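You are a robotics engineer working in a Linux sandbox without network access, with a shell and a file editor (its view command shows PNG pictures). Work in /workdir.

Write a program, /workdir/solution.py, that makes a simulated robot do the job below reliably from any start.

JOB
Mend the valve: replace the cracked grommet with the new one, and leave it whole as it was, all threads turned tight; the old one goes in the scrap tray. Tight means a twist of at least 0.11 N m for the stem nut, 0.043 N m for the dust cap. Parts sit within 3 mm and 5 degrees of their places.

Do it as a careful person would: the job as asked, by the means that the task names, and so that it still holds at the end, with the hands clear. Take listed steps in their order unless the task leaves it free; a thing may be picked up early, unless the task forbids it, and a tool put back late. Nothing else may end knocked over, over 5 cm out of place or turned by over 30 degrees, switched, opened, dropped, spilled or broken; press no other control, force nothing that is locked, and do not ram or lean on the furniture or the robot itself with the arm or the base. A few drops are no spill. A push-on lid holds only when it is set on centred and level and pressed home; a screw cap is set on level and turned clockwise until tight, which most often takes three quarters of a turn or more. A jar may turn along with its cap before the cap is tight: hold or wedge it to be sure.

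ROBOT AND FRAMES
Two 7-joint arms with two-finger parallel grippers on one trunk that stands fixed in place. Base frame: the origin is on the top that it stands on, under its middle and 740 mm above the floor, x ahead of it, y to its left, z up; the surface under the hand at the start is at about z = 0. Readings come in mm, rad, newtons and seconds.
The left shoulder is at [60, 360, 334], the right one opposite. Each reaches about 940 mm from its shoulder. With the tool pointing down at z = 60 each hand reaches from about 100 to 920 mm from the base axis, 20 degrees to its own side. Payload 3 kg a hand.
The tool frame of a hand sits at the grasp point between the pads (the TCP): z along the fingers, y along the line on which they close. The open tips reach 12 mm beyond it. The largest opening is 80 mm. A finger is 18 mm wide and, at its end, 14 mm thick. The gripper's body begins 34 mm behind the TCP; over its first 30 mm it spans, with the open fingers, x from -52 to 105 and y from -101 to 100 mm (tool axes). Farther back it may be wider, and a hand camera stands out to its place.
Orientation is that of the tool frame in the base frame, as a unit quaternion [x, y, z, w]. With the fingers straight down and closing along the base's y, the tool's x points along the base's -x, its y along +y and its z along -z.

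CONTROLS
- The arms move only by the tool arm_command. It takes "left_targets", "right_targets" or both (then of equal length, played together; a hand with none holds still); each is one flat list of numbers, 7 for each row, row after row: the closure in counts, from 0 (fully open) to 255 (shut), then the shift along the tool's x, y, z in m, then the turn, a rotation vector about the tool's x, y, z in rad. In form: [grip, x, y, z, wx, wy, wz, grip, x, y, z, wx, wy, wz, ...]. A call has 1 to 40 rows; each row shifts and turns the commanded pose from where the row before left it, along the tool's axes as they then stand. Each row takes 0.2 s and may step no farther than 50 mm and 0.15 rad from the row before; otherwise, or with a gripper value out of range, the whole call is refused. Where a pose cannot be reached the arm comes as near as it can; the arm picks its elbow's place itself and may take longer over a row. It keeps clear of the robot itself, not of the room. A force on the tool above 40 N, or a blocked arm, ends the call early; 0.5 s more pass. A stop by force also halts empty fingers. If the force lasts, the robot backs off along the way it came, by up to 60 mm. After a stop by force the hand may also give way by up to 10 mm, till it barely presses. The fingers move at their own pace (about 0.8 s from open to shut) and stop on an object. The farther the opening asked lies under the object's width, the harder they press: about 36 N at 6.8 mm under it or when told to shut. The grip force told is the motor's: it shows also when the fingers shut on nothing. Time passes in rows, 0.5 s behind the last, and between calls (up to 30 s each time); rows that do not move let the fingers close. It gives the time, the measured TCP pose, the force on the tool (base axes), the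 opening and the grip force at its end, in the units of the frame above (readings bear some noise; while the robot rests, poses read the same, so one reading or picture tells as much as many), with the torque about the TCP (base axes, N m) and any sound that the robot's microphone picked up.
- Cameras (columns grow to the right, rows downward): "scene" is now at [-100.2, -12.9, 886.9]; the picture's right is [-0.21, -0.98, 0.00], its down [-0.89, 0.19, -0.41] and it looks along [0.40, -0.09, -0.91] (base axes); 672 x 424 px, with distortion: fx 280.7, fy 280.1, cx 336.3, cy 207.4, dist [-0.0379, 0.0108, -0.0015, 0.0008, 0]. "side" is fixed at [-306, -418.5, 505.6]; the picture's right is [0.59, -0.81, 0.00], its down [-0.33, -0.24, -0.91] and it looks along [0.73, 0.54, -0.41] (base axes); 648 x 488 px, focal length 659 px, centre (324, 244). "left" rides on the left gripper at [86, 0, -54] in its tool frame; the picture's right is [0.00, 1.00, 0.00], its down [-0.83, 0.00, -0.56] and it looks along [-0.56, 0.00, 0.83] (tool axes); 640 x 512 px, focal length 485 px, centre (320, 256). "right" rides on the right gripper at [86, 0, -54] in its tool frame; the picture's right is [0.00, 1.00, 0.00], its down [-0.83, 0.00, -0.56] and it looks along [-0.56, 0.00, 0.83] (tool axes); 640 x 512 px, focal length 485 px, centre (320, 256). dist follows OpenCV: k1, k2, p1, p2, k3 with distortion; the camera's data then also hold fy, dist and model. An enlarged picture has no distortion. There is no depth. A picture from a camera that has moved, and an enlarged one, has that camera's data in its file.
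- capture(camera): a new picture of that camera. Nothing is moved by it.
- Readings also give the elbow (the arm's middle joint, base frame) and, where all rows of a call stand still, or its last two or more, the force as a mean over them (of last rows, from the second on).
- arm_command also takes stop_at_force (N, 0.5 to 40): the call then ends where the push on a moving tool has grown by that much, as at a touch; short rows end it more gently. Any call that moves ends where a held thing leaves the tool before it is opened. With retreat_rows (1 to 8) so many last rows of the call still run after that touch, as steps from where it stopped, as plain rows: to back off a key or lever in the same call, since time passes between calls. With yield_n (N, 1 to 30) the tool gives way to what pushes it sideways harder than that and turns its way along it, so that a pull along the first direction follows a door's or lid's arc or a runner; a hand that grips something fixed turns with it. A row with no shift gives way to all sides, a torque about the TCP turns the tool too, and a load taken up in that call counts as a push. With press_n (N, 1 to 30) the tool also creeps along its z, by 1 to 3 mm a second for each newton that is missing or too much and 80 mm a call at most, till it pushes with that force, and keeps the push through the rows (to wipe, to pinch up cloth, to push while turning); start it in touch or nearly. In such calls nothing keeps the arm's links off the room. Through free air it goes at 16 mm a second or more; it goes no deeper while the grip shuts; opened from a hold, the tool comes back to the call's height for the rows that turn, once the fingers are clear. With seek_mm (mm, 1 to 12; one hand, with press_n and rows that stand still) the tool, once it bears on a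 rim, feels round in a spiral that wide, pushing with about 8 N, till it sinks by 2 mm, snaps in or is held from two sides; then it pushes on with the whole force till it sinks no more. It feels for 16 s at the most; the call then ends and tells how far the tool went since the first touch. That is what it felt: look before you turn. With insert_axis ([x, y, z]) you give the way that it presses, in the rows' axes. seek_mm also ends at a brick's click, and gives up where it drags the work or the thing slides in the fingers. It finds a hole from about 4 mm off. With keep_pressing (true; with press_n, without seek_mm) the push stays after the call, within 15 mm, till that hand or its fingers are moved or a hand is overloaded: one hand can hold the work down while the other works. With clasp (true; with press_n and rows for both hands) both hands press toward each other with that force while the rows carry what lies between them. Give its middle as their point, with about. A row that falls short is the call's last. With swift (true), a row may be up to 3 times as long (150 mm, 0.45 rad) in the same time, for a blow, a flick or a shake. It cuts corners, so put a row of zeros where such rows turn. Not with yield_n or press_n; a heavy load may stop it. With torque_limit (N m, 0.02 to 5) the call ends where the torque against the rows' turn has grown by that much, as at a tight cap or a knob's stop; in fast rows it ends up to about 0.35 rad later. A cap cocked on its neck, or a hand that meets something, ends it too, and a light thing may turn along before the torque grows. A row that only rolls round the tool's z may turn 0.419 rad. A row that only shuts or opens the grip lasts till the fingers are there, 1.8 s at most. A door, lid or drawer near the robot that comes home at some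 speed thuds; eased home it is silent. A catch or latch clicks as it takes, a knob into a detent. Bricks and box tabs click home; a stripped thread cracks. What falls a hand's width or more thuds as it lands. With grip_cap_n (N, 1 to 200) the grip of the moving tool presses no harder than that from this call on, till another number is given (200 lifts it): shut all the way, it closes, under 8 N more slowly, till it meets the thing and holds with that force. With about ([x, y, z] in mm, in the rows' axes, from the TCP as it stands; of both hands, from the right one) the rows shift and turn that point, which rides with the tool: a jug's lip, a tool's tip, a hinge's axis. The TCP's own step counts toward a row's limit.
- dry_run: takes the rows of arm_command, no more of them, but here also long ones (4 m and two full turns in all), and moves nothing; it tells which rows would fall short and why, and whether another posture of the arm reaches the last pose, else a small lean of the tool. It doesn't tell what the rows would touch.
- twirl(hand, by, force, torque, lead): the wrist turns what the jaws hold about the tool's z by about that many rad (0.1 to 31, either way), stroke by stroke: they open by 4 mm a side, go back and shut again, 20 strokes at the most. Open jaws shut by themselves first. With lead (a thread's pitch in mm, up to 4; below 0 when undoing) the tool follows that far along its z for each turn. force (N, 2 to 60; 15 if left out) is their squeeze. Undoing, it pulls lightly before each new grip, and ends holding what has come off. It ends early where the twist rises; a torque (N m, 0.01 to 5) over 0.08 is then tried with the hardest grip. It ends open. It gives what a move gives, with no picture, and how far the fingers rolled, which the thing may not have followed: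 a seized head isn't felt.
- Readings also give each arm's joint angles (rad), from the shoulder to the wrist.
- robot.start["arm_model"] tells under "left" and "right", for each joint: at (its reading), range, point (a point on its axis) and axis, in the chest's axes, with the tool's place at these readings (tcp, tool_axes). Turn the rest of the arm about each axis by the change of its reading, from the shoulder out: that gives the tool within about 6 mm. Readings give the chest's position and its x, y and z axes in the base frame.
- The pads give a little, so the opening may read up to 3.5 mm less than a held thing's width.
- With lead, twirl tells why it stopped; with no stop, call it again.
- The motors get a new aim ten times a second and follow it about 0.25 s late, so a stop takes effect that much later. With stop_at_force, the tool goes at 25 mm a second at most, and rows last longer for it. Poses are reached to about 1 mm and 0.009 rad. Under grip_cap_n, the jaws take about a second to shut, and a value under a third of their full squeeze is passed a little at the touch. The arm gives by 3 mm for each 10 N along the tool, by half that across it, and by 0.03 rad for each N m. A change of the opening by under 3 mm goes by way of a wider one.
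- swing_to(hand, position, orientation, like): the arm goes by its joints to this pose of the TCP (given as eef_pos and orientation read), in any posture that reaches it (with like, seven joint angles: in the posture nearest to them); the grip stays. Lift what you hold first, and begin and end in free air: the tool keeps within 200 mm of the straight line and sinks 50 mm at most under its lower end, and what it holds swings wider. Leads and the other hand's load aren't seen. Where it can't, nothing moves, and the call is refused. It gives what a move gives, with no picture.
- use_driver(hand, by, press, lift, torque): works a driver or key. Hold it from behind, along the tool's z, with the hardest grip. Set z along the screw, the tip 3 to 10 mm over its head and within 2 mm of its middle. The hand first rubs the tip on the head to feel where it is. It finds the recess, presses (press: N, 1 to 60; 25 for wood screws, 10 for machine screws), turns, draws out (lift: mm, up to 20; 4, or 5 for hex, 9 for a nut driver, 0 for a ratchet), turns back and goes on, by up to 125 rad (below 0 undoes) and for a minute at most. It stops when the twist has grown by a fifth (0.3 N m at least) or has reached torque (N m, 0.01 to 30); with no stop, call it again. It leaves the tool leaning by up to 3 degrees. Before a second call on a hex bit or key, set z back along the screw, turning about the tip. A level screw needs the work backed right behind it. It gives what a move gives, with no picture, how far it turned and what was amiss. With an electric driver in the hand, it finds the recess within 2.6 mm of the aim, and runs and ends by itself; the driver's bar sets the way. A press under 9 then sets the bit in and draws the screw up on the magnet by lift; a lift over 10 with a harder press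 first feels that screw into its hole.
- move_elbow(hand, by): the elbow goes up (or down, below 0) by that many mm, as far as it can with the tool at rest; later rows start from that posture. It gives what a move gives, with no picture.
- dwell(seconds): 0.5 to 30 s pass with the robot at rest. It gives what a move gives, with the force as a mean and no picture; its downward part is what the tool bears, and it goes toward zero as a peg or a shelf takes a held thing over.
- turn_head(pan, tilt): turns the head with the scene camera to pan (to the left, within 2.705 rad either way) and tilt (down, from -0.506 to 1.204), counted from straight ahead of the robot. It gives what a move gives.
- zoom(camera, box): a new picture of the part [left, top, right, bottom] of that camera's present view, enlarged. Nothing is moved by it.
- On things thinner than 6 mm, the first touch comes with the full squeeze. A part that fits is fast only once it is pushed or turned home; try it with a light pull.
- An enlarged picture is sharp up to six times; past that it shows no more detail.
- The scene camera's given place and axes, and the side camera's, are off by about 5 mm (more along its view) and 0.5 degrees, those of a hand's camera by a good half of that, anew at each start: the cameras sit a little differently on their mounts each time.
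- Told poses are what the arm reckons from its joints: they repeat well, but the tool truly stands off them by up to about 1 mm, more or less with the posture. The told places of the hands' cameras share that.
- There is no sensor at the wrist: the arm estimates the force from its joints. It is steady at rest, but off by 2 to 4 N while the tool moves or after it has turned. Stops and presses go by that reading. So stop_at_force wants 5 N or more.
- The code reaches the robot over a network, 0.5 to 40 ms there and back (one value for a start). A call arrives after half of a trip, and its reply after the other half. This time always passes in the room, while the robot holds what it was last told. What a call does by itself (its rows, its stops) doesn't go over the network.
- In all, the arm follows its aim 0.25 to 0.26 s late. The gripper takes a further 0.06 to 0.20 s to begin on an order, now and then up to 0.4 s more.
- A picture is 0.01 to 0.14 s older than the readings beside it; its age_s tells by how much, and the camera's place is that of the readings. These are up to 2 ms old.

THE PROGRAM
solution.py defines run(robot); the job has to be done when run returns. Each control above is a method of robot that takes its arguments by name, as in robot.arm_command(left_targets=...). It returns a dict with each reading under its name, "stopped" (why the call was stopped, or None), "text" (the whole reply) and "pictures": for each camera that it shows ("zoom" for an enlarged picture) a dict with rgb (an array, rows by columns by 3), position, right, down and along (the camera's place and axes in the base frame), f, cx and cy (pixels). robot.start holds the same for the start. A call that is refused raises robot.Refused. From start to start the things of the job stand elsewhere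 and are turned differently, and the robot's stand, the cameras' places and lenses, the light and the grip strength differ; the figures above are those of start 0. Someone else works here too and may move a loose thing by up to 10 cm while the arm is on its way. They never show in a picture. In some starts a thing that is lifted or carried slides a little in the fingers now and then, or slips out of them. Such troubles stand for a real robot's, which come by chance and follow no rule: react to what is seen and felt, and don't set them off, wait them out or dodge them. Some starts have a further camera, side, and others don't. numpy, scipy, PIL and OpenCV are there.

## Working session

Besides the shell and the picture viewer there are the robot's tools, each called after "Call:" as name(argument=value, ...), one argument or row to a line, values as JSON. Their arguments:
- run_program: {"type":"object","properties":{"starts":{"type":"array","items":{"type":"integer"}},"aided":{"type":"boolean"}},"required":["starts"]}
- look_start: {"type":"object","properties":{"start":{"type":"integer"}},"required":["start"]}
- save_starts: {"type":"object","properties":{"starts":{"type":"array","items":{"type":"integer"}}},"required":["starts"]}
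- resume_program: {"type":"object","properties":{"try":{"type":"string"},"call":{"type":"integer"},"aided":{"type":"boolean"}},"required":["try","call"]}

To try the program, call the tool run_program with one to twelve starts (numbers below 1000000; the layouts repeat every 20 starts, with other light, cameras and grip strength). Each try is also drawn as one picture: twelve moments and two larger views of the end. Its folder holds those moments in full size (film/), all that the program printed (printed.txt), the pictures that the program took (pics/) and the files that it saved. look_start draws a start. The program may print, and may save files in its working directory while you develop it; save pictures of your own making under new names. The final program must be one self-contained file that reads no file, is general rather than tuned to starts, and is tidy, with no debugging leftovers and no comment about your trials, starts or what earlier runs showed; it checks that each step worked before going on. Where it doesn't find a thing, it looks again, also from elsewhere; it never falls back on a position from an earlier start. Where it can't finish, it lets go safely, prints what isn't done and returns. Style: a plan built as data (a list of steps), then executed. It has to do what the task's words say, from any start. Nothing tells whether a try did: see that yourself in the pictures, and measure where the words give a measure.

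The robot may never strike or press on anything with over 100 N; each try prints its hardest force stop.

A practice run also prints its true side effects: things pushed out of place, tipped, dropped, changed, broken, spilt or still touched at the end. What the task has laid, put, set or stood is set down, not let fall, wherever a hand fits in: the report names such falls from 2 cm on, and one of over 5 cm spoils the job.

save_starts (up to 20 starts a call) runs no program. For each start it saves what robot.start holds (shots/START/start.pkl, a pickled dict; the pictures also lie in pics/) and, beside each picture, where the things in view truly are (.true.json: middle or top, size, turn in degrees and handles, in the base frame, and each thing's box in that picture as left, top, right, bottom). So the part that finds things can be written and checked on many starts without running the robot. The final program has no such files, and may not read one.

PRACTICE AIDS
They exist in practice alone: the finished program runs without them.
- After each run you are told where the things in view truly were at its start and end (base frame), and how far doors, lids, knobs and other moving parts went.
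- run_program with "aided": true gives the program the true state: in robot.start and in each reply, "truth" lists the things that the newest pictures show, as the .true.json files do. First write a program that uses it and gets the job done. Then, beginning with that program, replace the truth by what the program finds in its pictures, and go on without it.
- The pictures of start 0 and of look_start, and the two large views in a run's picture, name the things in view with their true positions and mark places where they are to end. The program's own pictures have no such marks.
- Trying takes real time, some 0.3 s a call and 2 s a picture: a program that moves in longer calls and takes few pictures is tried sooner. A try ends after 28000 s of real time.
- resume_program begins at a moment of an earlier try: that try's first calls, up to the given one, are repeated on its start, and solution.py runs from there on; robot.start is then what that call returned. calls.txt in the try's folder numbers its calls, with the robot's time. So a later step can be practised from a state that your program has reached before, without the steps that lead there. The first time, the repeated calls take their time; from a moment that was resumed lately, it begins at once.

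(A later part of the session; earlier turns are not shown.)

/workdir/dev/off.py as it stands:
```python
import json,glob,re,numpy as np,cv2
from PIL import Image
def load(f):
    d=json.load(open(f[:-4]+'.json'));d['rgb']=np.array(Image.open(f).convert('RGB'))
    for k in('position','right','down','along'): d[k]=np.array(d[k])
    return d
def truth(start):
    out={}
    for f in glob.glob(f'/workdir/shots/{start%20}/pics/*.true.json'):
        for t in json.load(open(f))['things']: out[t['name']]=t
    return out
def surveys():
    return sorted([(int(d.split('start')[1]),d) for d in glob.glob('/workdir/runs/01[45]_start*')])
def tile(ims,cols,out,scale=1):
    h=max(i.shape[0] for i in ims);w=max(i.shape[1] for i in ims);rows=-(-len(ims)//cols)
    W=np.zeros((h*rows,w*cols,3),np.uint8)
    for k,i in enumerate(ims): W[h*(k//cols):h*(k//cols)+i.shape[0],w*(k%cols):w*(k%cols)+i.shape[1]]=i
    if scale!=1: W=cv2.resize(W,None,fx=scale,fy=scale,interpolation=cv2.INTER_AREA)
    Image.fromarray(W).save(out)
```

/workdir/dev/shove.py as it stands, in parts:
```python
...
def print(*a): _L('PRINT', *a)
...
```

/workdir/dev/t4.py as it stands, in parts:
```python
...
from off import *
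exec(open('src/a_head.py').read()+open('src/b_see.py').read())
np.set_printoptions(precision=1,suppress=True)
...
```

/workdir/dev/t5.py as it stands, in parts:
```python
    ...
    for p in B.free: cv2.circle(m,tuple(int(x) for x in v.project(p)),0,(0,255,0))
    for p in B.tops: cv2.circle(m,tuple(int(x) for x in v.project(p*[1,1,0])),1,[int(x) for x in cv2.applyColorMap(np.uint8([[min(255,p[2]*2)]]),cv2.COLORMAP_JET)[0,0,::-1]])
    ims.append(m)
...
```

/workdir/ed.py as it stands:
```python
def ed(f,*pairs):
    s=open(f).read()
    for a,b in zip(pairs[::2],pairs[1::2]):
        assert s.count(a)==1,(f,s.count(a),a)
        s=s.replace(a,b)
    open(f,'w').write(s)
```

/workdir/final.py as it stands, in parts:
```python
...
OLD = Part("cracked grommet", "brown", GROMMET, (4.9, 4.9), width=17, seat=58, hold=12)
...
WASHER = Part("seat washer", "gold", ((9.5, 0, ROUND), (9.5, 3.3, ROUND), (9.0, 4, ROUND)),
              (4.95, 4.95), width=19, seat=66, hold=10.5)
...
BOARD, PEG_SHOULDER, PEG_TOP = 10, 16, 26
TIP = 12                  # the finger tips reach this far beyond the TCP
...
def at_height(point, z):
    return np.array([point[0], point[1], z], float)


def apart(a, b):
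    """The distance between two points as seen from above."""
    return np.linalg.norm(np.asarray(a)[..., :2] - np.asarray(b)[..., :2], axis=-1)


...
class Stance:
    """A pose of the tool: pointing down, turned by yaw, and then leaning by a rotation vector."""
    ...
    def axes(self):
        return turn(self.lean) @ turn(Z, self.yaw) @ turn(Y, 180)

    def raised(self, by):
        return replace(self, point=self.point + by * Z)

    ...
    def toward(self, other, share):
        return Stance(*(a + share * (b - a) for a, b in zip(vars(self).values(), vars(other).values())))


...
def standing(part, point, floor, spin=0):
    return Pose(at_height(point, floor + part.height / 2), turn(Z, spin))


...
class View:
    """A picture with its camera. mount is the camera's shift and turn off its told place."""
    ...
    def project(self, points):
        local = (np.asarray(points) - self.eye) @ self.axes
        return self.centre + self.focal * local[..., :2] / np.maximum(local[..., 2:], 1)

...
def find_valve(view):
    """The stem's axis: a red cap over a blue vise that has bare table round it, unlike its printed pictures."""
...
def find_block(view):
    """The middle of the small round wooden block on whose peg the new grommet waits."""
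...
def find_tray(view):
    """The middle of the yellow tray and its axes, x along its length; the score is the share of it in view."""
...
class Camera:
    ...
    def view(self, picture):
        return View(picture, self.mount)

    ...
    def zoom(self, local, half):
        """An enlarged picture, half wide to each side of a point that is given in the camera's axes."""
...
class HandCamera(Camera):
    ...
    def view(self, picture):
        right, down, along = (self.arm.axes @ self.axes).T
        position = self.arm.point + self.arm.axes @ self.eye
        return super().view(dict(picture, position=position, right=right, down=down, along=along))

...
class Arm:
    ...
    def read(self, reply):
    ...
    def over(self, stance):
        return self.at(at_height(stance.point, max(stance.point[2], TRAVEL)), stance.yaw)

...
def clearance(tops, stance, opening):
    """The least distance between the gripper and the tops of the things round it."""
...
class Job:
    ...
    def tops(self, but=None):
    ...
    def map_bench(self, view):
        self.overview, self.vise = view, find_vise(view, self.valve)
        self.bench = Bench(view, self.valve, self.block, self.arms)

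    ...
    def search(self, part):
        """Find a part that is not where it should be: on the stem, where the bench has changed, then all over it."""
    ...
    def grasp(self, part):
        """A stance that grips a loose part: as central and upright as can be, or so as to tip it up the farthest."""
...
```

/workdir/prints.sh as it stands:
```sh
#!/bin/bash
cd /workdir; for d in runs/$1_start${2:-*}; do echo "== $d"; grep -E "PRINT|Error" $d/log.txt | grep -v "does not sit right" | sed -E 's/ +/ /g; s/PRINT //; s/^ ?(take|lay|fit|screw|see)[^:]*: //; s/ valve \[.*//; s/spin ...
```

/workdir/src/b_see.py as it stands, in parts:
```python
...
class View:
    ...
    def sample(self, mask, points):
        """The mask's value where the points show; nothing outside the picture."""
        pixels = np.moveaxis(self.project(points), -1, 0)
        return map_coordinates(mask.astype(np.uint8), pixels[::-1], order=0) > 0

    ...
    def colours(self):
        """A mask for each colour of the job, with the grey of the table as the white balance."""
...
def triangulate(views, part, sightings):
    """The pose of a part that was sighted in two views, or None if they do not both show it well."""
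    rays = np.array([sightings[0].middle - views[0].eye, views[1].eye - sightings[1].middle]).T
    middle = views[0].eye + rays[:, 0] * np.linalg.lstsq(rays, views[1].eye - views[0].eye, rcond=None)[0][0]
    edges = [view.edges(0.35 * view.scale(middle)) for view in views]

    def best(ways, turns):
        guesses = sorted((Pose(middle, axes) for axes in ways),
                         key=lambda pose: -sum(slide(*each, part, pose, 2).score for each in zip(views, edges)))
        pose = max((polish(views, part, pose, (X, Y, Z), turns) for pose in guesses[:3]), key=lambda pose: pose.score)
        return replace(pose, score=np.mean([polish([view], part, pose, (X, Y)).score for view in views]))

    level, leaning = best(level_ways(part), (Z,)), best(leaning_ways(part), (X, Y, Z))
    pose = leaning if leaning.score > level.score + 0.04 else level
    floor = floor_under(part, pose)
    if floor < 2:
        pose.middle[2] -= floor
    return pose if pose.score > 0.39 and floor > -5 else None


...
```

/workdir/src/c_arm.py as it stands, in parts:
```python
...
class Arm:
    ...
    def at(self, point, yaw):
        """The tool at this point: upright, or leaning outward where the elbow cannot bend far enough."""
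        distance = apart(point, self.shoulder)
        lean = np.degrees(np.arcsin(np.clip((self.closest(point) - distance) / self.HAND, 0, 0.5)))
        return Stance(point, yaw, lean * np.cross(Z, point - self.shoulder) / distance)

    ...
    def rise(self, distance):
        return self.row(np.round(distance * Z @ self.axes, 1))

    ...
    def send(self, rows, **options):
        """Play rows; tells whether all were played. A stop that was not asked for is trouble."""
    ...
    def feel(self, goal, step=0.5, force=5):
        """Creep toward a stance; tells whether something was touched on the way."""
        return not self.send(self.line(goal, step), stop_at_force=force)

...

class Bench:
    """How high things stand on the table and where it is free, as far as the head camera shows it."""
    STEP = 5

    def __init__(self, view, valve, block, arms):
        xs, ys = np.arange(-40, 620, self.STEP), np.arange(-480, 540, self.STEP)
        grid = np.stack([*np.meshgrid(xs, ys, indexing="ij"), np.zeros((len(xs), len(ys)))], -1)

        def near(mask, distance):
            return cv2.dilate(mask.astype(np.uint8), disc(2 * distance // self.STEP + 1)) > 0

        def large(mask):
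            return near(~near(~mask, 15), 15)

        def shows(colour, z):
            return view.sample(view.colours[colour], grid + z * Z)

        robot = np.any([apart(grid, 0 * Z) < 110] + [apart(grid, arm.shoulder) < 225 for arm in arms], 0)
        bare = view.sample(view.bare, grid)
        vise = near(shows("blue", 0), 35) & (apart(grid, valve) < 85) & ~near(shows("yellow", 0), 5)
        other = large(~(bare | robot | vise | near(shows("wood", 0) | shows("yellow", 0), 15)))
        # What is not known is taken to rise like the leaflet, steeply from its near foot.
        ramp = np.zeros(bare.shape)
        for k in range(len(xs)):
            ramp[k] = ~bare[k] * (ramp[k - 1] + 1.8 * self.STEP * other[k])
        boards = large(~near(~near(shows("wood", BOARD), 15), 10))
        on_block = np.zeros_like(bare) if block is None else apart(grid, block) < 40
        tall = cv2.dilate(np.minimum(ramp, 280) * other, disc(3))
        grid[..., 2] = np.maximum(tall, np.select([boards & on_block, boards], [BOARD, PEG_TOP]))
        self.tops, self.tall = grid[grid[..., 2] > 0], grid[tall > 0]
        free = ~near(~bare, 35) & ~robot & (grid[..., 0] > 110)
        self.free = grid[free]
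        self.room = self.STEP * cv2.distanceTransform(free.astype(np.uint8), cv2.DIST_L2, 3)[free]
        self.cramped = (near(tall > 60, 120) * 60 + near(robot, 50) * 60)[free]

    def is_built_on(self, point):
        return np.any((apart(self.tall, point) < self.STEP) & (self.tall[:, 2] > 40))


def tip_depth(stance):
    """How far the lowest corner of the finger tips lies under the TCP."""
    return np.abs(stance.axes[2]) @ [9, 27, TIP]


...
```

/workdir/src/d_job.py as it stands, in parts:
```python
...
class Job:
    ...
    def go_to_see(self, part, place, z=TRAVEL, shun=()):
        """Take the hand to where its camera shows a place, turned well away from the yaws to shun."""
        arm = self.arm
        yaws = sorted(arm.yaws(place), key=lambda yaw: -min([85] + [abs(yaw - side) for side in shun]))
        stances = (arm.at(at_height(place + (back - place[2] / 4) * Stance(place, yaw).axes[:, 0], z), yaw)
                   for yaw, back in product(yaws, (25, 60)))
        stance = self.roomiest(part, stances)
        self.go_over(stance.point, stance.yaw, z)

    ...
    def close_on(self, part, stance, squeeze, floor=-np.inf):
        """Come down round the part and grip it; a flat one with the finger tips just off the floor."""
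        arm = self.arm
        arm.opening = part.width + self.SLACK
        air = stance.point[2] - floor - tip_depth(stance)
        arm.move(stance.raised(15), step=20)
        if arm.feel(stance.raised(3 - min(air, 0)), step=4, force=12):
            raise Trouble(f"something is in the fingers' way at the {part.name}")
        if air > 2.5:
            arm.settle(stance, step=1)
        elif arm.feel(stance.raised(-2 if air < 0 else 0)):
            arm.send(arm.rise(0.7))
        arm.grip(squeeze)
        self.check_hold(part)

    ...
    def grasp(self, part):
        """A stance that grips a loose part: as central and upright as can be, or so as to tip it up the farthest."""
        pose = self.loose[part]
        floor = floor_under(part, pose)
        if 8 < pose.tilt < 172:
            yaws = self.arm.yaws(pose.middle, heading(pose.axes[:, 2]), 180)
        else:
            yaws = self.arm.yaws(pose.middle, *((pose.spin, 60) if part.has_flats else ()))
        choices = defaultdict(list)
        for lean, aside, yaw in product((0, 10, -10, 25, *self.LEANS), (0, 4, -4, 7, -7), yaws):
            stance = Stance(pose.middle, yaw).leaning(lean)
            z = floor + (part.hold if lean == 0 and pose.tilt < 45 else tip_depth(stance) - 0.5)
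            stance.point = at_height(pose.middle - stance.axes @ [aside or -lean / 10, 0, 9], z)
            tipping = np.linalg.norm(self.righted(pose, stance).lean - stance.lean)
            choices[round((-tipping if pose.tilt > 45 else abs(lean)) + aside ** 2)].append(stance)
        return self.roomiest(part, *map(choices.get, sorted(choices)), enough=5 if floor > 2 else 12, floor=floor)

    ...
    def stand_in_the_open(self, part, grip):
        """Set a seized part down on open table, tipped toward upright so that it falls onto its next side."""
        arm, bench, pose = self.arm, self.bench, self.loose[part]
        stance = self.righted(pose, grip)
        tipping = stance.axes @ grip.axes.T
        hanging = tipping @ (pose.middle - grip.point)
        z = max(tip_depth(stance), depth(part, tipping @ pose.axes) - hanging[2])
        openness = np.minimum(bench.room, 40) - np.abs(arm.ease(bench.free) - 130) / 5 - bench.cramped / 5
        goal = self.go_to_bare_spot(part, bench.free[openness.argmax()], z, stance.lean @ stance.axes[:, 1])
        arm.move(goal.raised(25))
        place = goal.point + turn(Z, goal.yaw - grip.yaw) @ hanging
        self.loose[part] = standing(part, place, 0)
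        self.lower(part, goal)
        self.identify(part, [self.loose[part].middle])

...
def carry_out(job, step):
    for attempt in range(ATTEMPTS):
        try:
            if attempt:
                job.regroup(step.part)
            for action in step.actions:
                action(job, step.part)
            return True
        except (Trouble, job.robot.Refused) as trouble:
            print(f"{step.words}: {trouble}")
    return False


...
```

Call:
run_program(
  starts=[42,46,47,57,45,43,54,49],
  aided=true,
)

```text
start 42: the program ran to its end; ended at 579 s after 419 calls; force stops 0; side effects: none; picture: runs/031_start42/film.png
truly, at the start (base frame, mm): new grommet middle [167.0, 34.0, 20.0], turned -125.0 degrees; seat washer middle [200.0, 150.0, 68.0], turned -90.0 degrees; stem nut middle [200.0, 150.0, 78.0], turned -90.0 degrees; dust cap middle [200.0, 150.0, 97.0], turned -90.0 degrees; cracked grommet middle [200.0, 150.0, 62.0], turned -90.0 degrees; scrap top [220.0, -110.0, 4.0], turned -90.0 degrees; leaflet middle [429.0, 261.0, 133.0], turned -90.0 degrees; oil can middle [530.0, 701.0, 93.0], turned -70.0 degrees; peg stand middle [200.0, 350.0, 13.0], turned -90.0 degrees
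truly, at the end (base frame, mm): new grommet middle [167.0, 34.0, 20.0], turned -125.0 degrees; seat washer middle [353.0, 20.0, 2.0], turned 137.0 degrees; stem nut middle [115.0, 90.0, 8.0], turned 90.0 degrees; dust cap middle [235.0, 24.0, 7.0], turned -49.0 degrees; cracked grommet middle [200.0, 150.0, 62.0], turned -90.0 degrees; scrap top [220.0, -110.0, 4.0], turned -90.0 degrees; round peg block middle [167.0, 34.0, 13.0], turned -125.0 degrees; scrap tray middle [220.0, -110.0, 14.0], turned -90.0 degrees; leaflet middle [429.0, 261.0, 133.0], turned -90.0 degrees; peg stand middle [200.0, 350.0, 13.0], turned -90.0 degrees; oil can middle [530.0, 701.0, 93.0], turned -70.0 degrees

start 46: the program ran to its end; ended at 645 s after 880 calls; force stops 0; side effects: none; picture: runs/031_start46/film.png
truly, at the start (base frame, mm): new grommet middle [320.0, -224.0, 20.0], turned -100.0 degrees; seat washer middle [250.0, 0.0, 68.0], turned -90.0 degrees; stem nut middle [250.0, 0.0, 78.0], turned -90.0 degrees; dust cap middle [250.0, 0.0, 97.0], turned -90.0 degrees; cracked grommet middle [250.0, 0.0, 62.0], turned -90.0 degrees; scrap top [195.0, -226.0, 4.0], turned 4.0 degrees; leaflet middle [420.0, 113.0, 133.0], turned -86.0 degrees; torch middle [560.0, -540.0, 22.0], turned -65.0 degrees; round peg block middle [320.0, -224.0, 13.0], turned -100.0 degrees
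truly, at the end (base frame, mm): new grommet middle [320.0, -224.0, 20.0], turned -100.0 degrees; seat washer middle [117.0, -46.0, 2.0], turned 115.0 degrees; stem nut middle [205.0, -95.0, 8.0], turned 0.0 degrees; dust cap middle [169.0, -5.0, 7.0], turned -82.0 degrees; cracked grommet middle [250.0, 0.0, 62.0], turned -90.0 degrees; scrap top [195.0, -226.0, 4.0], turned 4.0 degrees; scrap tray middle [195.0, -226.0, 14.0], turned 4.0 degrees; round peg block middle [320.0, -224.0, 13.0], turned -100.0 degrees; peg stand middle [250.0, 200.0, 13.0], turned -90.0 degrees; leaflet middle [420.0, 113.0, 133.0], turned -86.0 degrees; torch middle [560.0, -540.0, 22.0], turned -65.0 degrees
solution.py:208: RuntimeWarning: divide by zero encountered in scalar divide
  return self.focal / np.linalg.norm(point - self.eye)
anBlur(np.dstack([cosine / norm, sine / norm]), (0, 0), max(blur, 0.7))
           ~~~~~~~~~~~~~~~~^^^^^^^^^^^^^^^^^^^^^^^^^^^^^^^^^^^^^^^^^^^^^^^^^^^^^^^^^^^^^^^^^
cv2.error: OpenCV(4.12.0) /io/opencv/modules/imgproc/src/smooth.dispatch.cpp:293: error: (-215:Assertion failed) ksize.width > 0 && ksize.width % 2 == 1 && ksize.height > 0 && ksize.height % 2 == 1 in function 'createGaussianKernels'

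start 47: the program ran to its end; ended at 512 s after 4321 calls; force stops 0; side effects: none; picture: runs/031_start47/film.png
truly, at the start (base frame, mm): new grommet middle [265.0, 75.0, 20.0], turned -77.0 degrees; seat washer middle [300.0, 200.0, 68.0], turned -90.0 degrees; stem nut middle [300.0, 200.0, 78.0], turned -90.0 degrees; dust cap middle [300.0, 200.0, 97.0], turned -90.0 degrees; scrap top [320.0, -60.0, 4.0], turned -90.0 degrees; leaflet middle [565.0, 219.0, 133.0], turned -83.0 degrees; peg stand middle [300.0, 400.0, 13.0], turned -90.0 degrees; scrap tray middle [320.0, -60.0, 14.0], turned -90.0 degrees; oil can middle [630.0, 750.0, 93.0], turned -70.0 degrees
truly, at the end (base frame, mm): new grommet middle [265.0, 75.0, 20.0], turned -77.0 degrees; seat washer middle [139.0, 244.0, 2.0], turned 150.0 degrees; stem nut middle [211.0, 120.0, 8.0], turned 89.0 degrees; dust cap middle [330.0, 95.0, 7.0], turned -149.0 degrees; scrap top [320.0, -60.0, 4.0], turned -90.0 degrees; round peg block middle [265.0, 75.0, 13.0], turned -77.0 degrees; peg stand middle [300.0, 400.0, 13.0], turned -90.0 degrees; scrap tray middle [320.0, -60.0, 14.0], turned -90.0 degrees; leaflet middle [565.0, 219.0, 133.0], turned -83.0 degrees

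start 57: the program ran to its end; ended at 1164 s after 1066 calls; force stops 2, the hardest at 40 N; side effects: none; picture: runs/031_start57/film.png
truly, at the start (base frame, mm): new grommet middle [82.0, 110.0, 20.0], turned -115.0 degrees; seat washer middle [150.0, 200.0, 68.0], turned -90.0 degrees; stem nut middle [150.0, 200.0, 78.0], turned -90.0 degrees; dust cap middle [150.0, 200.0, 97.0], turned -90.0 degrees; cracked grommet middle [150.0, 200.0, 62.0], turned -90.0 degrees; scrap top [170.0, -60.0, 4.0], turned -90.0 degrees; leaflet middle [407.0, 139.0, 133.0], turned -95.0 degrees; peg stand middle [150.0, 400.0, 13.0], turned -90.0 degrees; oil can middle [480.0, 750.0, 93.0], turned -70.0 degrees
truly, at the end (base frame, mm): new grommet middle [82.0, 110.0, 20.0], turned -115.0 degrees; seat washer middle [135.0, 54.0, 2.0], turned -165.0 degrees; stem nut middle [245.0, 120.0, 8.0], turned 160.0 degrees; dust cap middle [171.0, 99.0, 7.0], turned -116.0 degrees; cracked grommet middle [150.0, 200.0, 62.0], turned -90.0 degrees; scrap top [170.0, -60.0, 4.0], turned -90.0 degrees; round peg block middle [82.0, 110.0, 13.0], turned -115.0 degrees; scrap tray middle [170.0, -60.0, 14.0], turned -90.0 degrees; leaflet middle [407.0, 139.0, 133.0], turned -95.0 degrees; peg stand middle [150.0, 400.0, 13.0], turned -90.0 degrees; oil can middle [480.0, 750.0, 93.0], turned -70.0 degrees

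start 45: the program ran to its end; ended at 858 s after 761 calls; force stops 0; side effects: none; picture: runs/031_start45/film.png
truly, at the start (base frame, mm): new grommet middle [144.0, -78.0, 20.0], turned -74.0 degrees; seat washer middle [200.0, 50.0, 68.0], turned -90.0 degrees; stem nut middle [200.0, 50.0, 78.0], turned -90.0 degrees; dust cap middle [200.0, 50.0, 97.0], turned -90.0 degrees; cracked grommet middle [200.0, 50.0, 62.0], turned -90.0 degrees; scrap top [220.0, -210.0, 4.0], turned -90.0 degrees; leaflet middle [405.0, 152.0, 133.0], turned -73.0 degrees; torch middle [510.0, -490.0, 22.0], turned -65.0 degrees; oil can middle [530.0, 601.0, 93.0], turned -70.0 degrees
truly, at the end (base frame, mm): new grommet middle [144.0, -78.0, 20.0], turned -74.0 degrees; seat washer middle [396.0, -90.0, 2.0], turned -11.0 degrees; stem nut middle [265.0, -80.0, 8.0], turned 90.0 degrees; dust cap middle [210.0, -54.0, 7.0], turned -1.0 degrees; cracked grommet middle [200.0, 50.0, 62.0], turned -90.0 degrees; scrap top [220.0, -210.0, 4.0], turned -90.0 degrees; scrap tray middle [220.0, -210.0, 14.0], turned -90.0 degrees; leaflet middle [405.0, 152.0, 133.0], turned -73.0 degrees; round peg block middle [144.0, -78.0, 13.0], turned -74.0 degrees; torch middle [510.0, -490.0, 22.0], turned -65.0 degrees; peg stand middle [200.0, 250.0, 13.0], turned -90.0 degrees

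start 43: the program ran to its end; ended at 1122 s after 1054 calls; force stops 0; side effects: none; picture: runs/031_start43/film.png
truly, at the start (base frame, mm): new grommet middle [223.0, -24.0, 20.0], turned -72.0 degrees; seat washer middle [300.0, 100.0, 68.0], turned -90.0 degrees; stem nut middle [300.0, 100.0, 78.0], turned -90.0 degrees; dust cap middle [300.0, 100.0, 97.0], turned -90.0 degrees; cracked grommet middle [300.0, 100.0, 62.0], turned -90.0 degrees; scrap top [342.0, -33.0, 4.0], turned -91.0 degrees; leaflet middle [554.0, 61.0, 133.0], turned -100.0 degrees; scrap tray middle [342.0, -33.0, 14.0], turned -91.0 degrees; peg stand middle [300.0, 300.0, 13.0], turned -90.0 degrees; round peg block middle [223.0, -24.0, 13.0], turned -72.0 degrees
truly, at the end (base frame, mm): new grommet middle [223.0, -24.0, 20.0], turned -72.0 degrees; seat washer middle [452.0, 152.0, 2.0], turned -166.0 degrees; stem nut middle [206.0, 60.0, 8.0], turned 150.0 degrees; dust cap middle [215.0, 120.0, 7.0], turned -99.0 degrees; cracked grommet middle [300.0, 100.0, 62.0], turned -90.0 degrees; scrap top [342.0, -33.0, 4.0], turned -91.0 degrees; leaflet middle [554.0, 61.0, 133.0], turned -100.0 degrees; peg stand middle [300.0, 300.0, 13.0], turned -90.0 degrees; scrap tray middle [342.0, -33.0, 14.0], turned -91.0 degrees; round peg block middle [223.0, -24.0, 13.0], turned -72.0 degrees; oil can middle [630.0, 650.0, 93.0], turned -70.0 degrees

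start 54: the program ran to its end; ended at 623 s after 945 calls; force stops 0; side effects: none; picture: runs/031_start54/film.png
truly, at the start (base frame, mm): new grommet middle [127.0, 46.0, 20.0], turned -67.0 degrees; seat washer middle [200.0, 200.0, 68.0], turned -90.0 degrees; stem nut middle [200.0, 200.0, 78.0], turned -90.0 degrees; dust cap middle [200.0, 200.0, 97.0], turned -90.0 degrees; cracked grommet middle [200.0, 200.0, 62.0], turned -90.0 degrees; scrap top [220.0, -60.0, 4.0], turned -90.0 degrees; leaflet middle [440.0, 269.0, 133.0], turned -81.0 degrees; oil can middle [530.0, 750.0, 93.0], turned -70.0 degrees; peg stand middle [200.0, 400.0, 13.0], turned -90.0 degrees; scrap tray middle [220.0, -60.0, 14.0], turned -90.0 degrees
truly, at the end (base frame, mm): new grommet middle [127.0, 46.0, 20.0], turned -67.0 degrees; seat washer middle [67.0, 106.0, 2.0], turned 19.0 degrees; stem nut middle [255.0, 100.0, 8.0], turned -30.0 degrees; dust cap middle [199.0, 99.0, 7.0], turned -169.0 degrees; cracked grommet middle [200.0, 200.0, 62.0], turned -90.0 degrees; scrap top [220.0, -60.0, 4.0], turned -90.0 degrees; round peg block middle [127.0, 46.0, 13.0], turned -67.0 degrees; scrap tray middle [220.0, -60.0, 14.0], turned -90.0 degrees; peg stand middle [200.0, 400.0, 13.0], turned -90.0 degrees; leaflet middle [440.0, 269.0, 133.0], turned -81.0 degrees; oil can middle [530.0, 750.0, 93.0], turned -70.0 degrees
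5); job.let_go(part); arm.lift()
                                   ~~~~~~~~^^^^^^^^^^^^^
  File "solution.py", line 577, in move
    self.send(self.line(goal, step))
    ~~~~~~~~~^^^^^^^^^^^^^^^^^^^^^^^
  File "solution.py", line 571, in send
    raise Trouble(self.stopped)
<run_path>.Trouble: stopped in row 7 (right hand): the held thing left the tool; the commanded pose is now the measured one

start 49: the program ran to its end; ended at 558 s after 407 calls; force stops 0; side effects: none; picture: runs/031_start49/film.png
truly, at the start (base frame, mm): new grommet middle [200.0, -28.0, 20.0], turned -88.0 degrees; seat washer middle [200.0, 100.0, 68.0], turned -90.0 degrees; stem nut middle [200.0, 100.0, 78.0], turned -90.0 degrees; dust cap middle [200.0, 100.0, 97.0], turned -90.0 degrees; cracked grommet middle [200.0, 100.0, 62.0], turned -90.0 degrees; scrap top [220.0, -160.0, 4.0], turned -90.0 degrees; leaflet middle [397.0, 226.0, 133.0], turned -85.0 degrees; oil can middle [530.0, 651.0, 93.0], turned -70.0 degrees; peg stand middle [200.0, 300.0, 13.0], turned -90.0 degrees
truly, at the end (base frame, mm): new grommet middle [200.0, -28.0, 20.0], turned -88.0 degrees; seat washer middle [332.0, -8.0, 2.0], turned 91.0 degrees; stem nut middle [135.0, -10.0, 8.0], turned 90.0 degrees; dust cap middle [114.0, 101.0, 7.0], turned 91.0 degrees; cracked grommet middle [200.0, 100.0, 62.0], turned -90.0 degrees; scrap top [220.0, -160.0, 4.0], turned -90.0 degrees; round peg block middle [200.0, -28.0, 13.0], turned -88.0 degrees; scrap tray middle [220.0, -160.0, 14.0], turned -90.0 degrees; leaflet middle [397.0, 226.0, 133.0], turned -85.0 degrees; peg stand middle [200.0, 300.0, 13.0], turned -90.0 degrees; oil can middle [530.0, 651.0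, 93.0], turned -70.0 degrees
```

```bash
cd /workdir; ./prints.sh 031 | grep -v "not where it was"
```

```text
== runs/031_start42
PUT [247. -18.] from 16.0
PUT [350. 19.] from 90.0
the seat washer is not between the fingers
there is no room for the hand at the seat washer
there is no room for the hand at the seat washer
there is no room for the hand at the seat washer
there is no room for the hand at the seat washer
== runs/031_start43
PUT [356. 285.] from 16.0
PUT [384. 169.] from 16.0
PUT [451. 153.] from 60.0
there is no room for the hand at the seat washer
there is no room for the hand at the seat washer
there is no room for the hand at the seat washer
the seat washer is nowhere to be seen
there is no room for the hand at the seat washer
== runs/031_start45
PUT [ 252. -124.] from 16.0
PUT [359. -97.] from 34.0
PUT [ 270. -127.] from 16.0
PUT [ 269. -127.] from 16.0
PUT [394. -96.] from 128.0
the seat washer is not between the fingers
there is no room for the hand at the seat washer
there is no room for the hand at the seat washer
there is no room for the hand at the seat washer
there is no room for the hand at the seat washer
== runs/031_start46
PUT [ 213. -115.] from 16.0
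PUT [142. 7.] from 16.0
PUT [ 220. -119.] from 16.0
PUT [117. -45.] from 16.0
== runs/031_start47
PUT [141. 241.] from 128.0
there is no room for the hand at the seat washer
there is no room for the hand at the seat washer
the seat washer is not between the fingers
there is no room for the hand at the seat washer
there is no room for the hand at the seat washer
== runs/031_start49
PUT [ 303. -101.] from 16.0
PUT [333. -8.] from 90.0
there is no room for the hand at the seat washer
there is no room for the hand at the seat washer
there is no room for the hand at the seat washer
there is no room for the hand at the seat washer
there is no room for the hand at the seat washer
== runs/031_start54
PUT [128. 182.] from 16.0
PUT [ 89. 201.] from 16.0
the seat washer is not between the fingers
stopped in row 5 (right hand): the held thing left the tool; the commanded pose is now the measured one
PUT [ 80. 204.] from 16.0
== runs/031_start57
PUT [186. 75.] from 16.0
PUT [199. 90.] from 16.0
PUT [191. 125.] from 16.0
PUT [275. -13.] from 46.0
the seat washer is not between the fingers
there is no room for the hand at the seat washer
there is no room for the hand at the seat washer
there is no room for the hand at the seat washer
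PUT [254. -6.] from 16.0
PUT [192. 92.] from 16.0
PUT [152. 26.] from 16.0
PUT [270. -34.] from 34.0
ALL OK
```

```bash
cd /workdir && f(){ sed -E 's/ +/ /g; s/STOP stopped in row/STOP/; s/\(right hand\)|\(left hand\)//; s/the force on the tool//; s/the commande.*d//; s/changed by as.*now l?//' | cut -c1-170; }; for s in 42 45 57 47 54; do echo == $s; grep -m1 -B7 "!! the seat washer is not between" runs/031_start$s/log.txt | grep -E "close_on|#" | sed -n '1p;$p' | f; done
cat > dev/t12.py <<'P'
import sys,pickle;sys.path.insert(0,'dev')
from off import *
exec(open('final.py').read())
np.set_printoptions(precision=0,suppress=True)
def make(d,last=-1):
    heads=[f for f in sorted(glob.glob(d+'/pics/*zoom.png'),key=lambda f:int(f.split('/')[-1].split('_')[0])) if json.load(open(f[:-4]+'.json'))['position'][2]>700]
    log=open(d+'/log.txt').read();m=re.search(r'CAL (\w+) \[([^\]]*)\]',log);V=np.array(m[2].split(),float)
    R=type('R',(),dict(start=pickle.load(open('shots/0/start.pkl','rb')),dry_run=lambda s,**k:{'text':''}))();R.start.setdefault('stopped',None)
    j=Job(R)
    if m[1]=='left': j.arm,j.idle=j.idle,j.arm
    v=View(load(heads[1]));j.head.mount[:3]=(V-find_valve(v))@v.axes;j.valve=V
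    v=j.head.view(load(heads[last]));j.block,j.tray=find_block(v),find_tray(v);j.map_bench(v);j.on_stem={OLD}
    return j,v
if __name__=='__main__':
  ims=[]
  for a in sys.argv[1:]:
    d,x,y=a.split(',');j,v=make(d);P=np.array([float(x),float(y),0]);j.loose[WASHER]=standing(WASHER,P,0)
    s=2;xs=np.arange(-130,130,1/s);G=np.stack([*np.meshgrid(-xs,-xs,indexing='ij'),np.zeros((len(xs),)*2)],-1)+P;q=v.project(G).astype('f4');m=cv2.remap(v.rgb,q[...,0],q[...,1],1)
    T=j.tops(WASHER)
    for p in T[apart(T,P)<190]: cv2.circle(m,tuple(int(u) for u in ((130-(p-P)[:2])*s)[::-1]),1,[int(x) for x in cv2.applyColorMap(np.uint8([[min(255,p[2]*2)]]),cv2.COLORMAP_JET)[0,0,::-1]],-1)
    ims.append(m)
    try: g=j.grasp(WASHER);print(d,g.point,round(g.yaw),round(g.lean@g.axes[:,1]),round(clearance(T,g,29)))
    except Trouble as t: print(d,t)
  tile(ims,3,'pics/a.png')
P
python3 dev/t12.py runs/031_start42,353,20 runs/031_start45,396,-90 runs/031_start49,332,-8 runs/031_start43,452,152 runs/031_start47,139,244 runs/031_start46,117,-46
```

```text
== 42
 > close_on seat washer [[347.01 10.69 13.85] yaw 64 lean [18. -9. 0.]] 15 0.00
 #310 r t389 n1 [347.3 10.2 16.6] [ 63.4 -20. -0. ] w 0.0 ff 7.4 F [ 0 -2 4] T -0.07 q3 0.3 q4 2.60 {'seat washer': (353, 20, 2, 137, 1)}
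== 45
 > close_on seat washer [[ 390.36 -106.47 14.44] yaw -98 lean [42. -6. 0.]] 15 0.00
 #659 l t690 n1 [ 390.8 -106.7 16.4] [-98.1 41.7 0.4] w 0.0 ff 22.5 F [-1 1 -1] T -0.18 q3 -0.1 q4 1.55 {'seat washer': (396, -90, 2, -11, 0)}
== 57
 > close_on seat washer [[266.99 -14.37 13.85] yaw 14 lean [ 5. -19. 0.]] 15 0.00
 #557 r t600 n1 [267.1 -14.6 16.7] [ 13.6 -20.2 0.3] w 0.0 ff 21.7 F [ 0 -2 3] T 0.13 q3 -0.9 q4 2.70 {'seat washer': (278, -11, 2, -71, 1)}
== 47
 > close_on seat washer [[139.32 231.28 13.85] yaw 84 lean [20. -2. 0.]] 15 -0.00
 #3217 r t412 n1 [139.4 231.8 16.5] [ 83.8 -20.2 -0.2] w 0.0 ff 11.2 F [-1 0 3] T -0.3 q3 0.0 q4 2.20 {'seat washer': (140, 244, 2, 150, 0)}
== 54
 > close_on seat washer [[ 84.46 194.65 14.18] yaw 229 lean [ 19. -16. 0.]] 15 0.00
 #599 r t389 n1 [ 84.5 195.4 17. ] [-130.7 25.1 -0.2] w 0.8 ff 0.0 F [-2 2 4] T -0.08 q3 -0.5 q4 2.21 {'seat washer': (91, 205, 2, -75, 1)}
runs/031_start42 there is no room for the hand at the seat washer
runs/031_start45 there is no room for the hand at the seat washer
runs/031_start49 there is no room for the hand at the seat washer
runs/031_start43 there is no room for the hand at the seat washer
runs/031_start47 [139. 244.  10.] 0 0 79
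runs/031_start46 [117. -46.  10.] 0 0 39
```

View /workdir/pics/a.png

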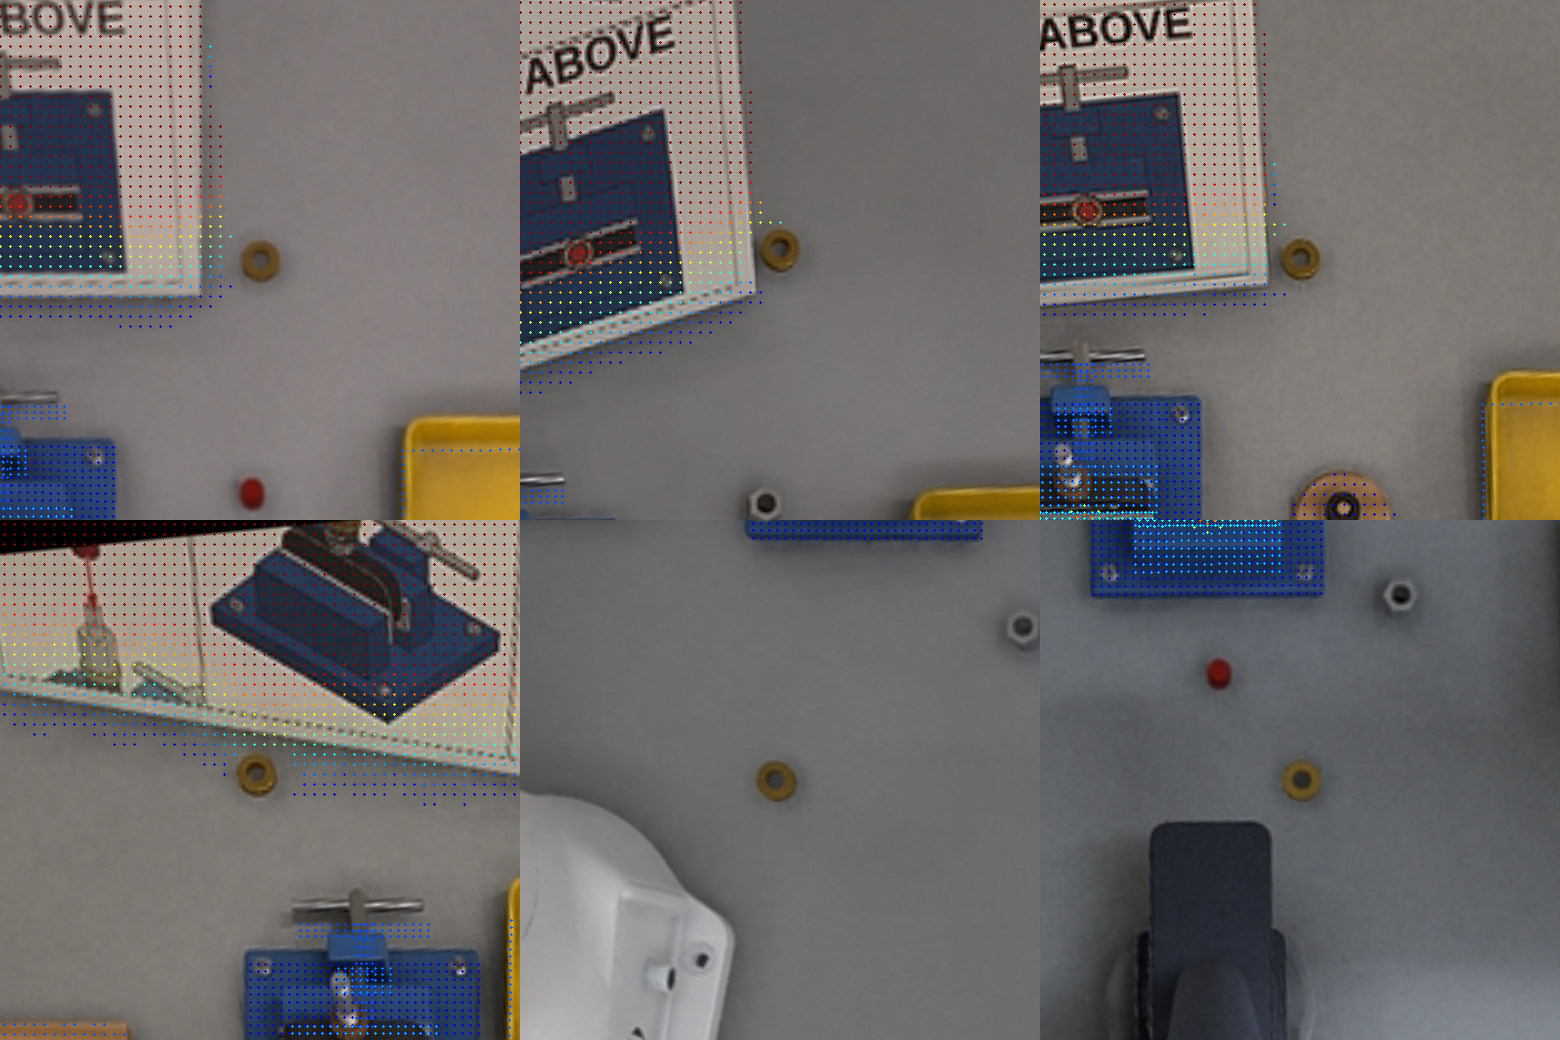

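```bash
cd /workdir && f(){ sed -E 's/ +/ /g; s/STOP stopped in row/STOP/; s/\(right hand\)|\(left hand\)//; s/the force on the tool//; s/the commande.*one//; s/changed by as.*now l?//; s/T -?[0-9.]+ q3 -?[0-9.]+ q4 [0-9.]+//' | cut -c1-200; }; grep -n "STOP.*left the tool" runs/031_start54/log.txt | cut -d: -f1 | while read n; do sed -n "$((n-14)),${n}p" runs/031_start54/log.txt | grep -E "#|close_on" | f; echo; done
```

```text
 #655 r t438 n3 [ 90.4 205.1 40.2] [124.5 -0.1 0.2] w 28.9 ff 0.0 F [-1 1 2]  
 > close_on seat washer [[ 90.79 205.12 10.5 ] yaw 124 lean [0. 0. 0.]] 15 0.00
 #657 r t439 n1 [ 90.3 205.3 25.8] [124.5 -0. -0.3] w 28.9 ff 0.1 F [1 2 1]  
 #658 r t441 n3 [ 91. 204.8 15.1] [123.9 -0.2 -0.3] w 28.9 ff 0.1 F [ 0 -1 -1]  
 #659 r t443 n14 [ 91. 205.2 12.4] [124.3 0.1 0.1] w 28.9 ff 0.0 F [-1 -1 1]  STOP 11 :  
 #660 r t444 n1 [ 91.1 205.4 13.5] [124.3 0. 0.3] w 28.9 ff 0.1 F [-2 0 1]  
 #661 r t446 n1 [ 91.1 205.4 13.4] [124.3 0.1 0.2] w 17.2 ff 13.8 F [-1 0 2]  {'seat washer': (91, 205, 2, -80, 1)}
 #662 r t448 n5 [ 90.9 205. 42.9] [124.3 0.3 0.4] w 0.0 ff 18.9 F [-2 0 1]  STOP 5 : the held thing left the tool;  {'seat washer': (89, 211, 2, -78, 0)}

 > close_on seat washer [[ 79.59 204.22 10.5 ] yaw 124 lean [0. 0. 0.]] 15 0.00
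 #934 r t608 n1 [ 79.1 203.8 25.2] [123.8 -0.1 0.1] w 29.2 ff 0.0 F [-1 -2 1]  
 #935 r t610 n3 [ 79.9 204.5 14.8] [124.3 -0.1 0.1] w 29.2 ff 0.0 F [ 0 0 -1]  
 #936 r t612 n13 [ 79.8 204.1 12.3] [124.3 -0.1 0.1] w 29.2 ff 0.1 F [-1 0 2]  STOP 10 :  
 #937 r t613 n1 [ 80.1 204.1 13.6] [124.3 -0.3 0. ] w 29.2 ff 0.0 F [-2 0 2]  
 #938 r t614 n1 [ 80.1 204. 13.3] [124.3 -0.1 0.1] w 17.8 ff 11.2 F [-2 1 3]  
 #939 r t616 n5 [ 79.7 203.9 43. ] [124.3 -0.1 0.1] w 17.8 ff 12.2 F [-2 -2 2]  {'seat washer': (80, 204, 32, -1, 0)}
#943 r t619 n4 [ 79.2 204.4 127.8] [124.3 0.4 -0.2] w 17.8 ff 11.8 F [-2 -2 1]  {'seat washer': (79, 204, 117, -1, 1)}
#944 r t621 n3 [ 67.1 105.9 127.9] [124.5 0.1 0.1] w 17.8 ff 12.0 F [0 0 2]  {'seat washer': (67, 106, 117, 0, 0)}
#945 r t623 n8 [ 66.8 106. 52.5] [124.2 -0. 0.4] w 0.0 ff 26.6 F [ 0 -2 0]  STOP 7 : the held thing left the tool;  ['heard: thud'] {'seat washer': (67, 106, 2, 19, 0)}
```

```bash
cd /workdir && python3 - <<'P'
from ed import ed
s=open('src/c_arm.py').read()
i,j=s.index('class Bench:'),s.index('def tip_depth')
s=s[:i]+'''class Bench:
    """How high things stand on the table and where it is free, as far as the head camera shows it."""
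    STEP = 5
    SLOPE, TALLEST = 1.8, 280

    def __init__(self, view, valve, block, arms):
        xs, ys = np.arange(-40, 800, self.STEP), np.arange(-520, 620, self.STEP)
        grid = np.stack([*np.meshgrid(xs, ys, indexing="ij"), np.zeros((len(xs), len(ys)))], -1)

        def distance(mask):
            return self.STEP * cv2.distanceTransform((~mask).astype(np.uint8), cv2.DIST_L2, 5)

        def large(mask):
            return distance(distance(~mask) > 17) < 17

        def shows(colour, z=0):
            return view.sample(view.colours[colour], grid + z * Z)

        off_robot = np.min([apart(grid, Z) - 110] + [apart(grid, arm.shoulder) - 225 for arm in arms], 0)
        bare = view.sample(view.bare, grid)
        vise = (distance(shows("blue")) < 37) & (apart(grid, valve) < 85)
        known = (off_robot < 0) | vise | (distance(shows("wood") | shows("yellow")) < 17)
        other = large((distance(bare) > self.STEP) & ~known)
        # What is not known is taken to rise like the leaflet, steeply from its near foot.
        behind = np.zeros(bare.shape)
        for k in range(len(xs)):
            behind[k] = ~bare[k] * (behind[k - 1] + self.STEP * other[k])
        height = behind / (1 / self.SLOPE + (grid[..., 0] - view.eye[0]) / view.eye[2])
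        self.tall = (grid + (view.eye - grid) * height[..., None] / view.eye[2])[other & (height < self.TALLEST)]

        boards = grid[large(distance(distance(shows("wood", BOARD)) > 17) > 12)]
        boards[:, 2] = PEG_TOP if block is None else np.where(apart(boards, block) < 40, BOARD, PEG_TOP)
        self.tops = np.concatenate([self.tall, boards])

        room = distance(~bare)
        free = (room > 37) & (off_robot > 0) & (grid[..., 0] > 110)
        cramped = np.maximum(120 - distance(other), 0) + 2 * np.maximum(60 - off_robot, 0)
        self.free, self.room, self.cramped = grid[free], room[free], cramped[free]

    def is_built_on(self, point):
        return np.any((apart(self.tall, point) < self.STEP) & (self.tall[:, 2] > 30))


'''+s[j:]
open('src/c_arm.py','w').write(s)
ed('src/b_see.py',
'''    rays = np.array([sightings[0].middle''','''    if apart(views[0].eye, views[1].eye) < 40:
        return None
    rays = np.array([sightings[0].middle''')
ed('src/d_job.py',
'np.minimum(bench.room, 40)','np.minimum(bench.room, 75)',
'''        elif arm.feel(stance.raised(-2 if air < 0 else 0)):
            arm.send(arm.rise(0.7))
''','''        else:
            arm.feel(stance.raised(-2 if air < 0 else 0))
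''',
'a flat one with the finger tips just off the floor','a flat one with the finger tips down at the floor',
'''        for lean, aside, yaw in product((0, 10, -10, 25, *self.LEANS), (0, 4, -4, 7, -7), yaws):
''','''        upright = [(0, aside) for aside in (0, 3, -3, 6, -6)]
        leaning = [(lean, -lean / 10) for lean in (10, -10, 25, *self.LEANS)]
        for (lean, aside), yaw in product(upright + leaning, yaws):
''','[aside or -lean / 10, 0, 9]','[aside, 0, 9]',
'''round((-tipping if pose.tilt > 45 else abs(lean)) + aside ** 2)''','''round((-tipping if pose.tilt > 45 else abs(lean)) + 3 * abs(aside))''',
'''        stances = (arm.at(at_height(place + (back - place[2] / 4) * Stance(place, yaw).axes[:, 0], z), yaw)
                   for yaw, back in product(yaws, (25, 60)))
''','''        stances = (arm.at(at_height(place + Stance(place, yaw).axes @ [back - place[2] / 4, aside, 0], z), yaw)
                   for yaw, (back, aside) in product(yaws, ((25, 0), (60, 0), (-25, 0), (25, 50), (25, -50))))
''',
'''        except (Trouble, job.robot.Refused) as trouble:''','''        except Exception as trouble:''')
P
./build.sh; python3 dev/t12.py runs/031_start42,353,20 runs/031_start45,396,-90 runs/031_start49,332,-8 runs/031_start43,452,152 runs/031_start57,278,-11; sed -i 's/v.project(p\*\[1,1,0\])/v.project(p*[1,1,0])/' dev/t5.py;  python3 dev/t5.py runs/027_start22/pics/481_zoom.png runs/028_start105 runs/028_start117 runs/027_start26 runs/028_start103 runs/026_start9 >/dev/null
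```

```text
1304 final.py
runs/031_start42 there is no room for the hand at the seat washer
runs/031_start45 there is no room for the hand at the seat washer
runs/031_start49 there is no room for the hand at the seat washer
runs/031_start43 there is no room for the hand at the seat washer
runs/031_start57 [277. -11.  13.] 0 -10 3
```

```bash
cd /workdir && cat > dev/t13.py <<'P'
import sys;sys.path.insert(0,'dev')
from t12 import *
boxes=lambda half:[((-9, half), (9, half + 15), TIP), ((-10, half), (10, half + 19), 2), ((-11, half), (11, half + 25), -9),((-25, 0), (25, 103), -34), ((-54, 0), (112, 20), -43), ((-48, 0), (48, 103), -95), ((-80, 0), (80, 80), -130)]
for a in sys.argv[1:]:
    d,x,y=a.split(',');j,v=make(d);P=np.array([float(x),float(y),13]);j.loose[WASHER]=standing(WASHER,P,0);T=j.tops(WASHER);print(d)
    for lean in (0,-20,25,42):
        R=[]
        for yaw in range(-180,180,5):
            st=Stance(P,yaw).leaning(lean);st.point=at_height(P-st.axes@[-lean/10,0,9],14)
            L=(T-st.point)@st.axes;F=np.stack([L[:,0],abs(L[:,1])],1)
            c=[np.hypot(apart(F,np.clip(F,lo,hi)),np.maximum(L[:,2]-e,0)).min() for lo,hi,e in boxes(14.5)]
            w=[clearance(T,st.raised(30).toward(j.arm.over(st),s),29) for s in(0,.15,.5,1)]
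            R.append((min(c)+sum(np.minimum(c,10))/100,yaw,np.array(c),np.array(w)))
        print('  ',lean,*max(R,key=lambda r:r[0])[1:])
P
python3 dev/t13.py runs/031_start42,353,20 runs/031_start45,396,-90 runs/031_start49,332,-8 runs/031_start43,452,152
```

```text
runs/031_start42
   0 85 [10. 11. 14.  3.  0.  0.  0.] [0. 0. 0. 0.]
   -20 85 [ 8. 13. 18. 17.  0. 23. 10.] [ 8.  6. 10.  0.]
   25 -80 [13. 17. 22. 17.  2. 13.  7.] [8. 9. 0. 0.]
   42 -55 [11. 13. 21. 23. 12. 10. 21.] [9. 0. 0. 0.]
runs/031_start45
   0 100 [ 9. 10. 12.  4.  0.  0.  0.] [0. 0. 0. 0.]
   -20 75 [ 1.  6. 14. 17.  1. 33.  9.] [11. 11. 15. 11.]
   25 -60 [14. 13. 12. 15.  7. 11.  0.] [0. 3. 0. 0.]
   42 -45 [11. 12. 13. 21. 15.  2. 21.] [2. 2. 0. 0.]
runs/031_start49
   0 -90 [10. 11. 12.  0.  0.  0.  0.] [0. 0. 0. 0.]
   -20 90 [ 8. 13. 18. 12.  2. 17.  1.] [10. 12.  4.  1.]
   25 -85 [10. 15. 18. 14.  6. 23.  8.] [11. 10.  1.  0.]
   42 -100 [ 7. 14. 23. 13. 12. 12. 15.] [15. 14. 21.  6.]
runs/031_start43
   0 -15 [0. 0. 2. 0. 0. 7. 0.] [ 0.  0. 12. 33.]
   -20 -15 [ 0.  3.  7. 12.  0. 42. 14.] [ 5. 11. 24. 34.]
   25 160 [ 0.  3.  8.  9.  0. 23. 16.] [0. 0. 0. 0.]
   42 160 [ 0.  6. 14.  0. 10.  0. 10.] [ 2. 14.  2.  0.]
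```

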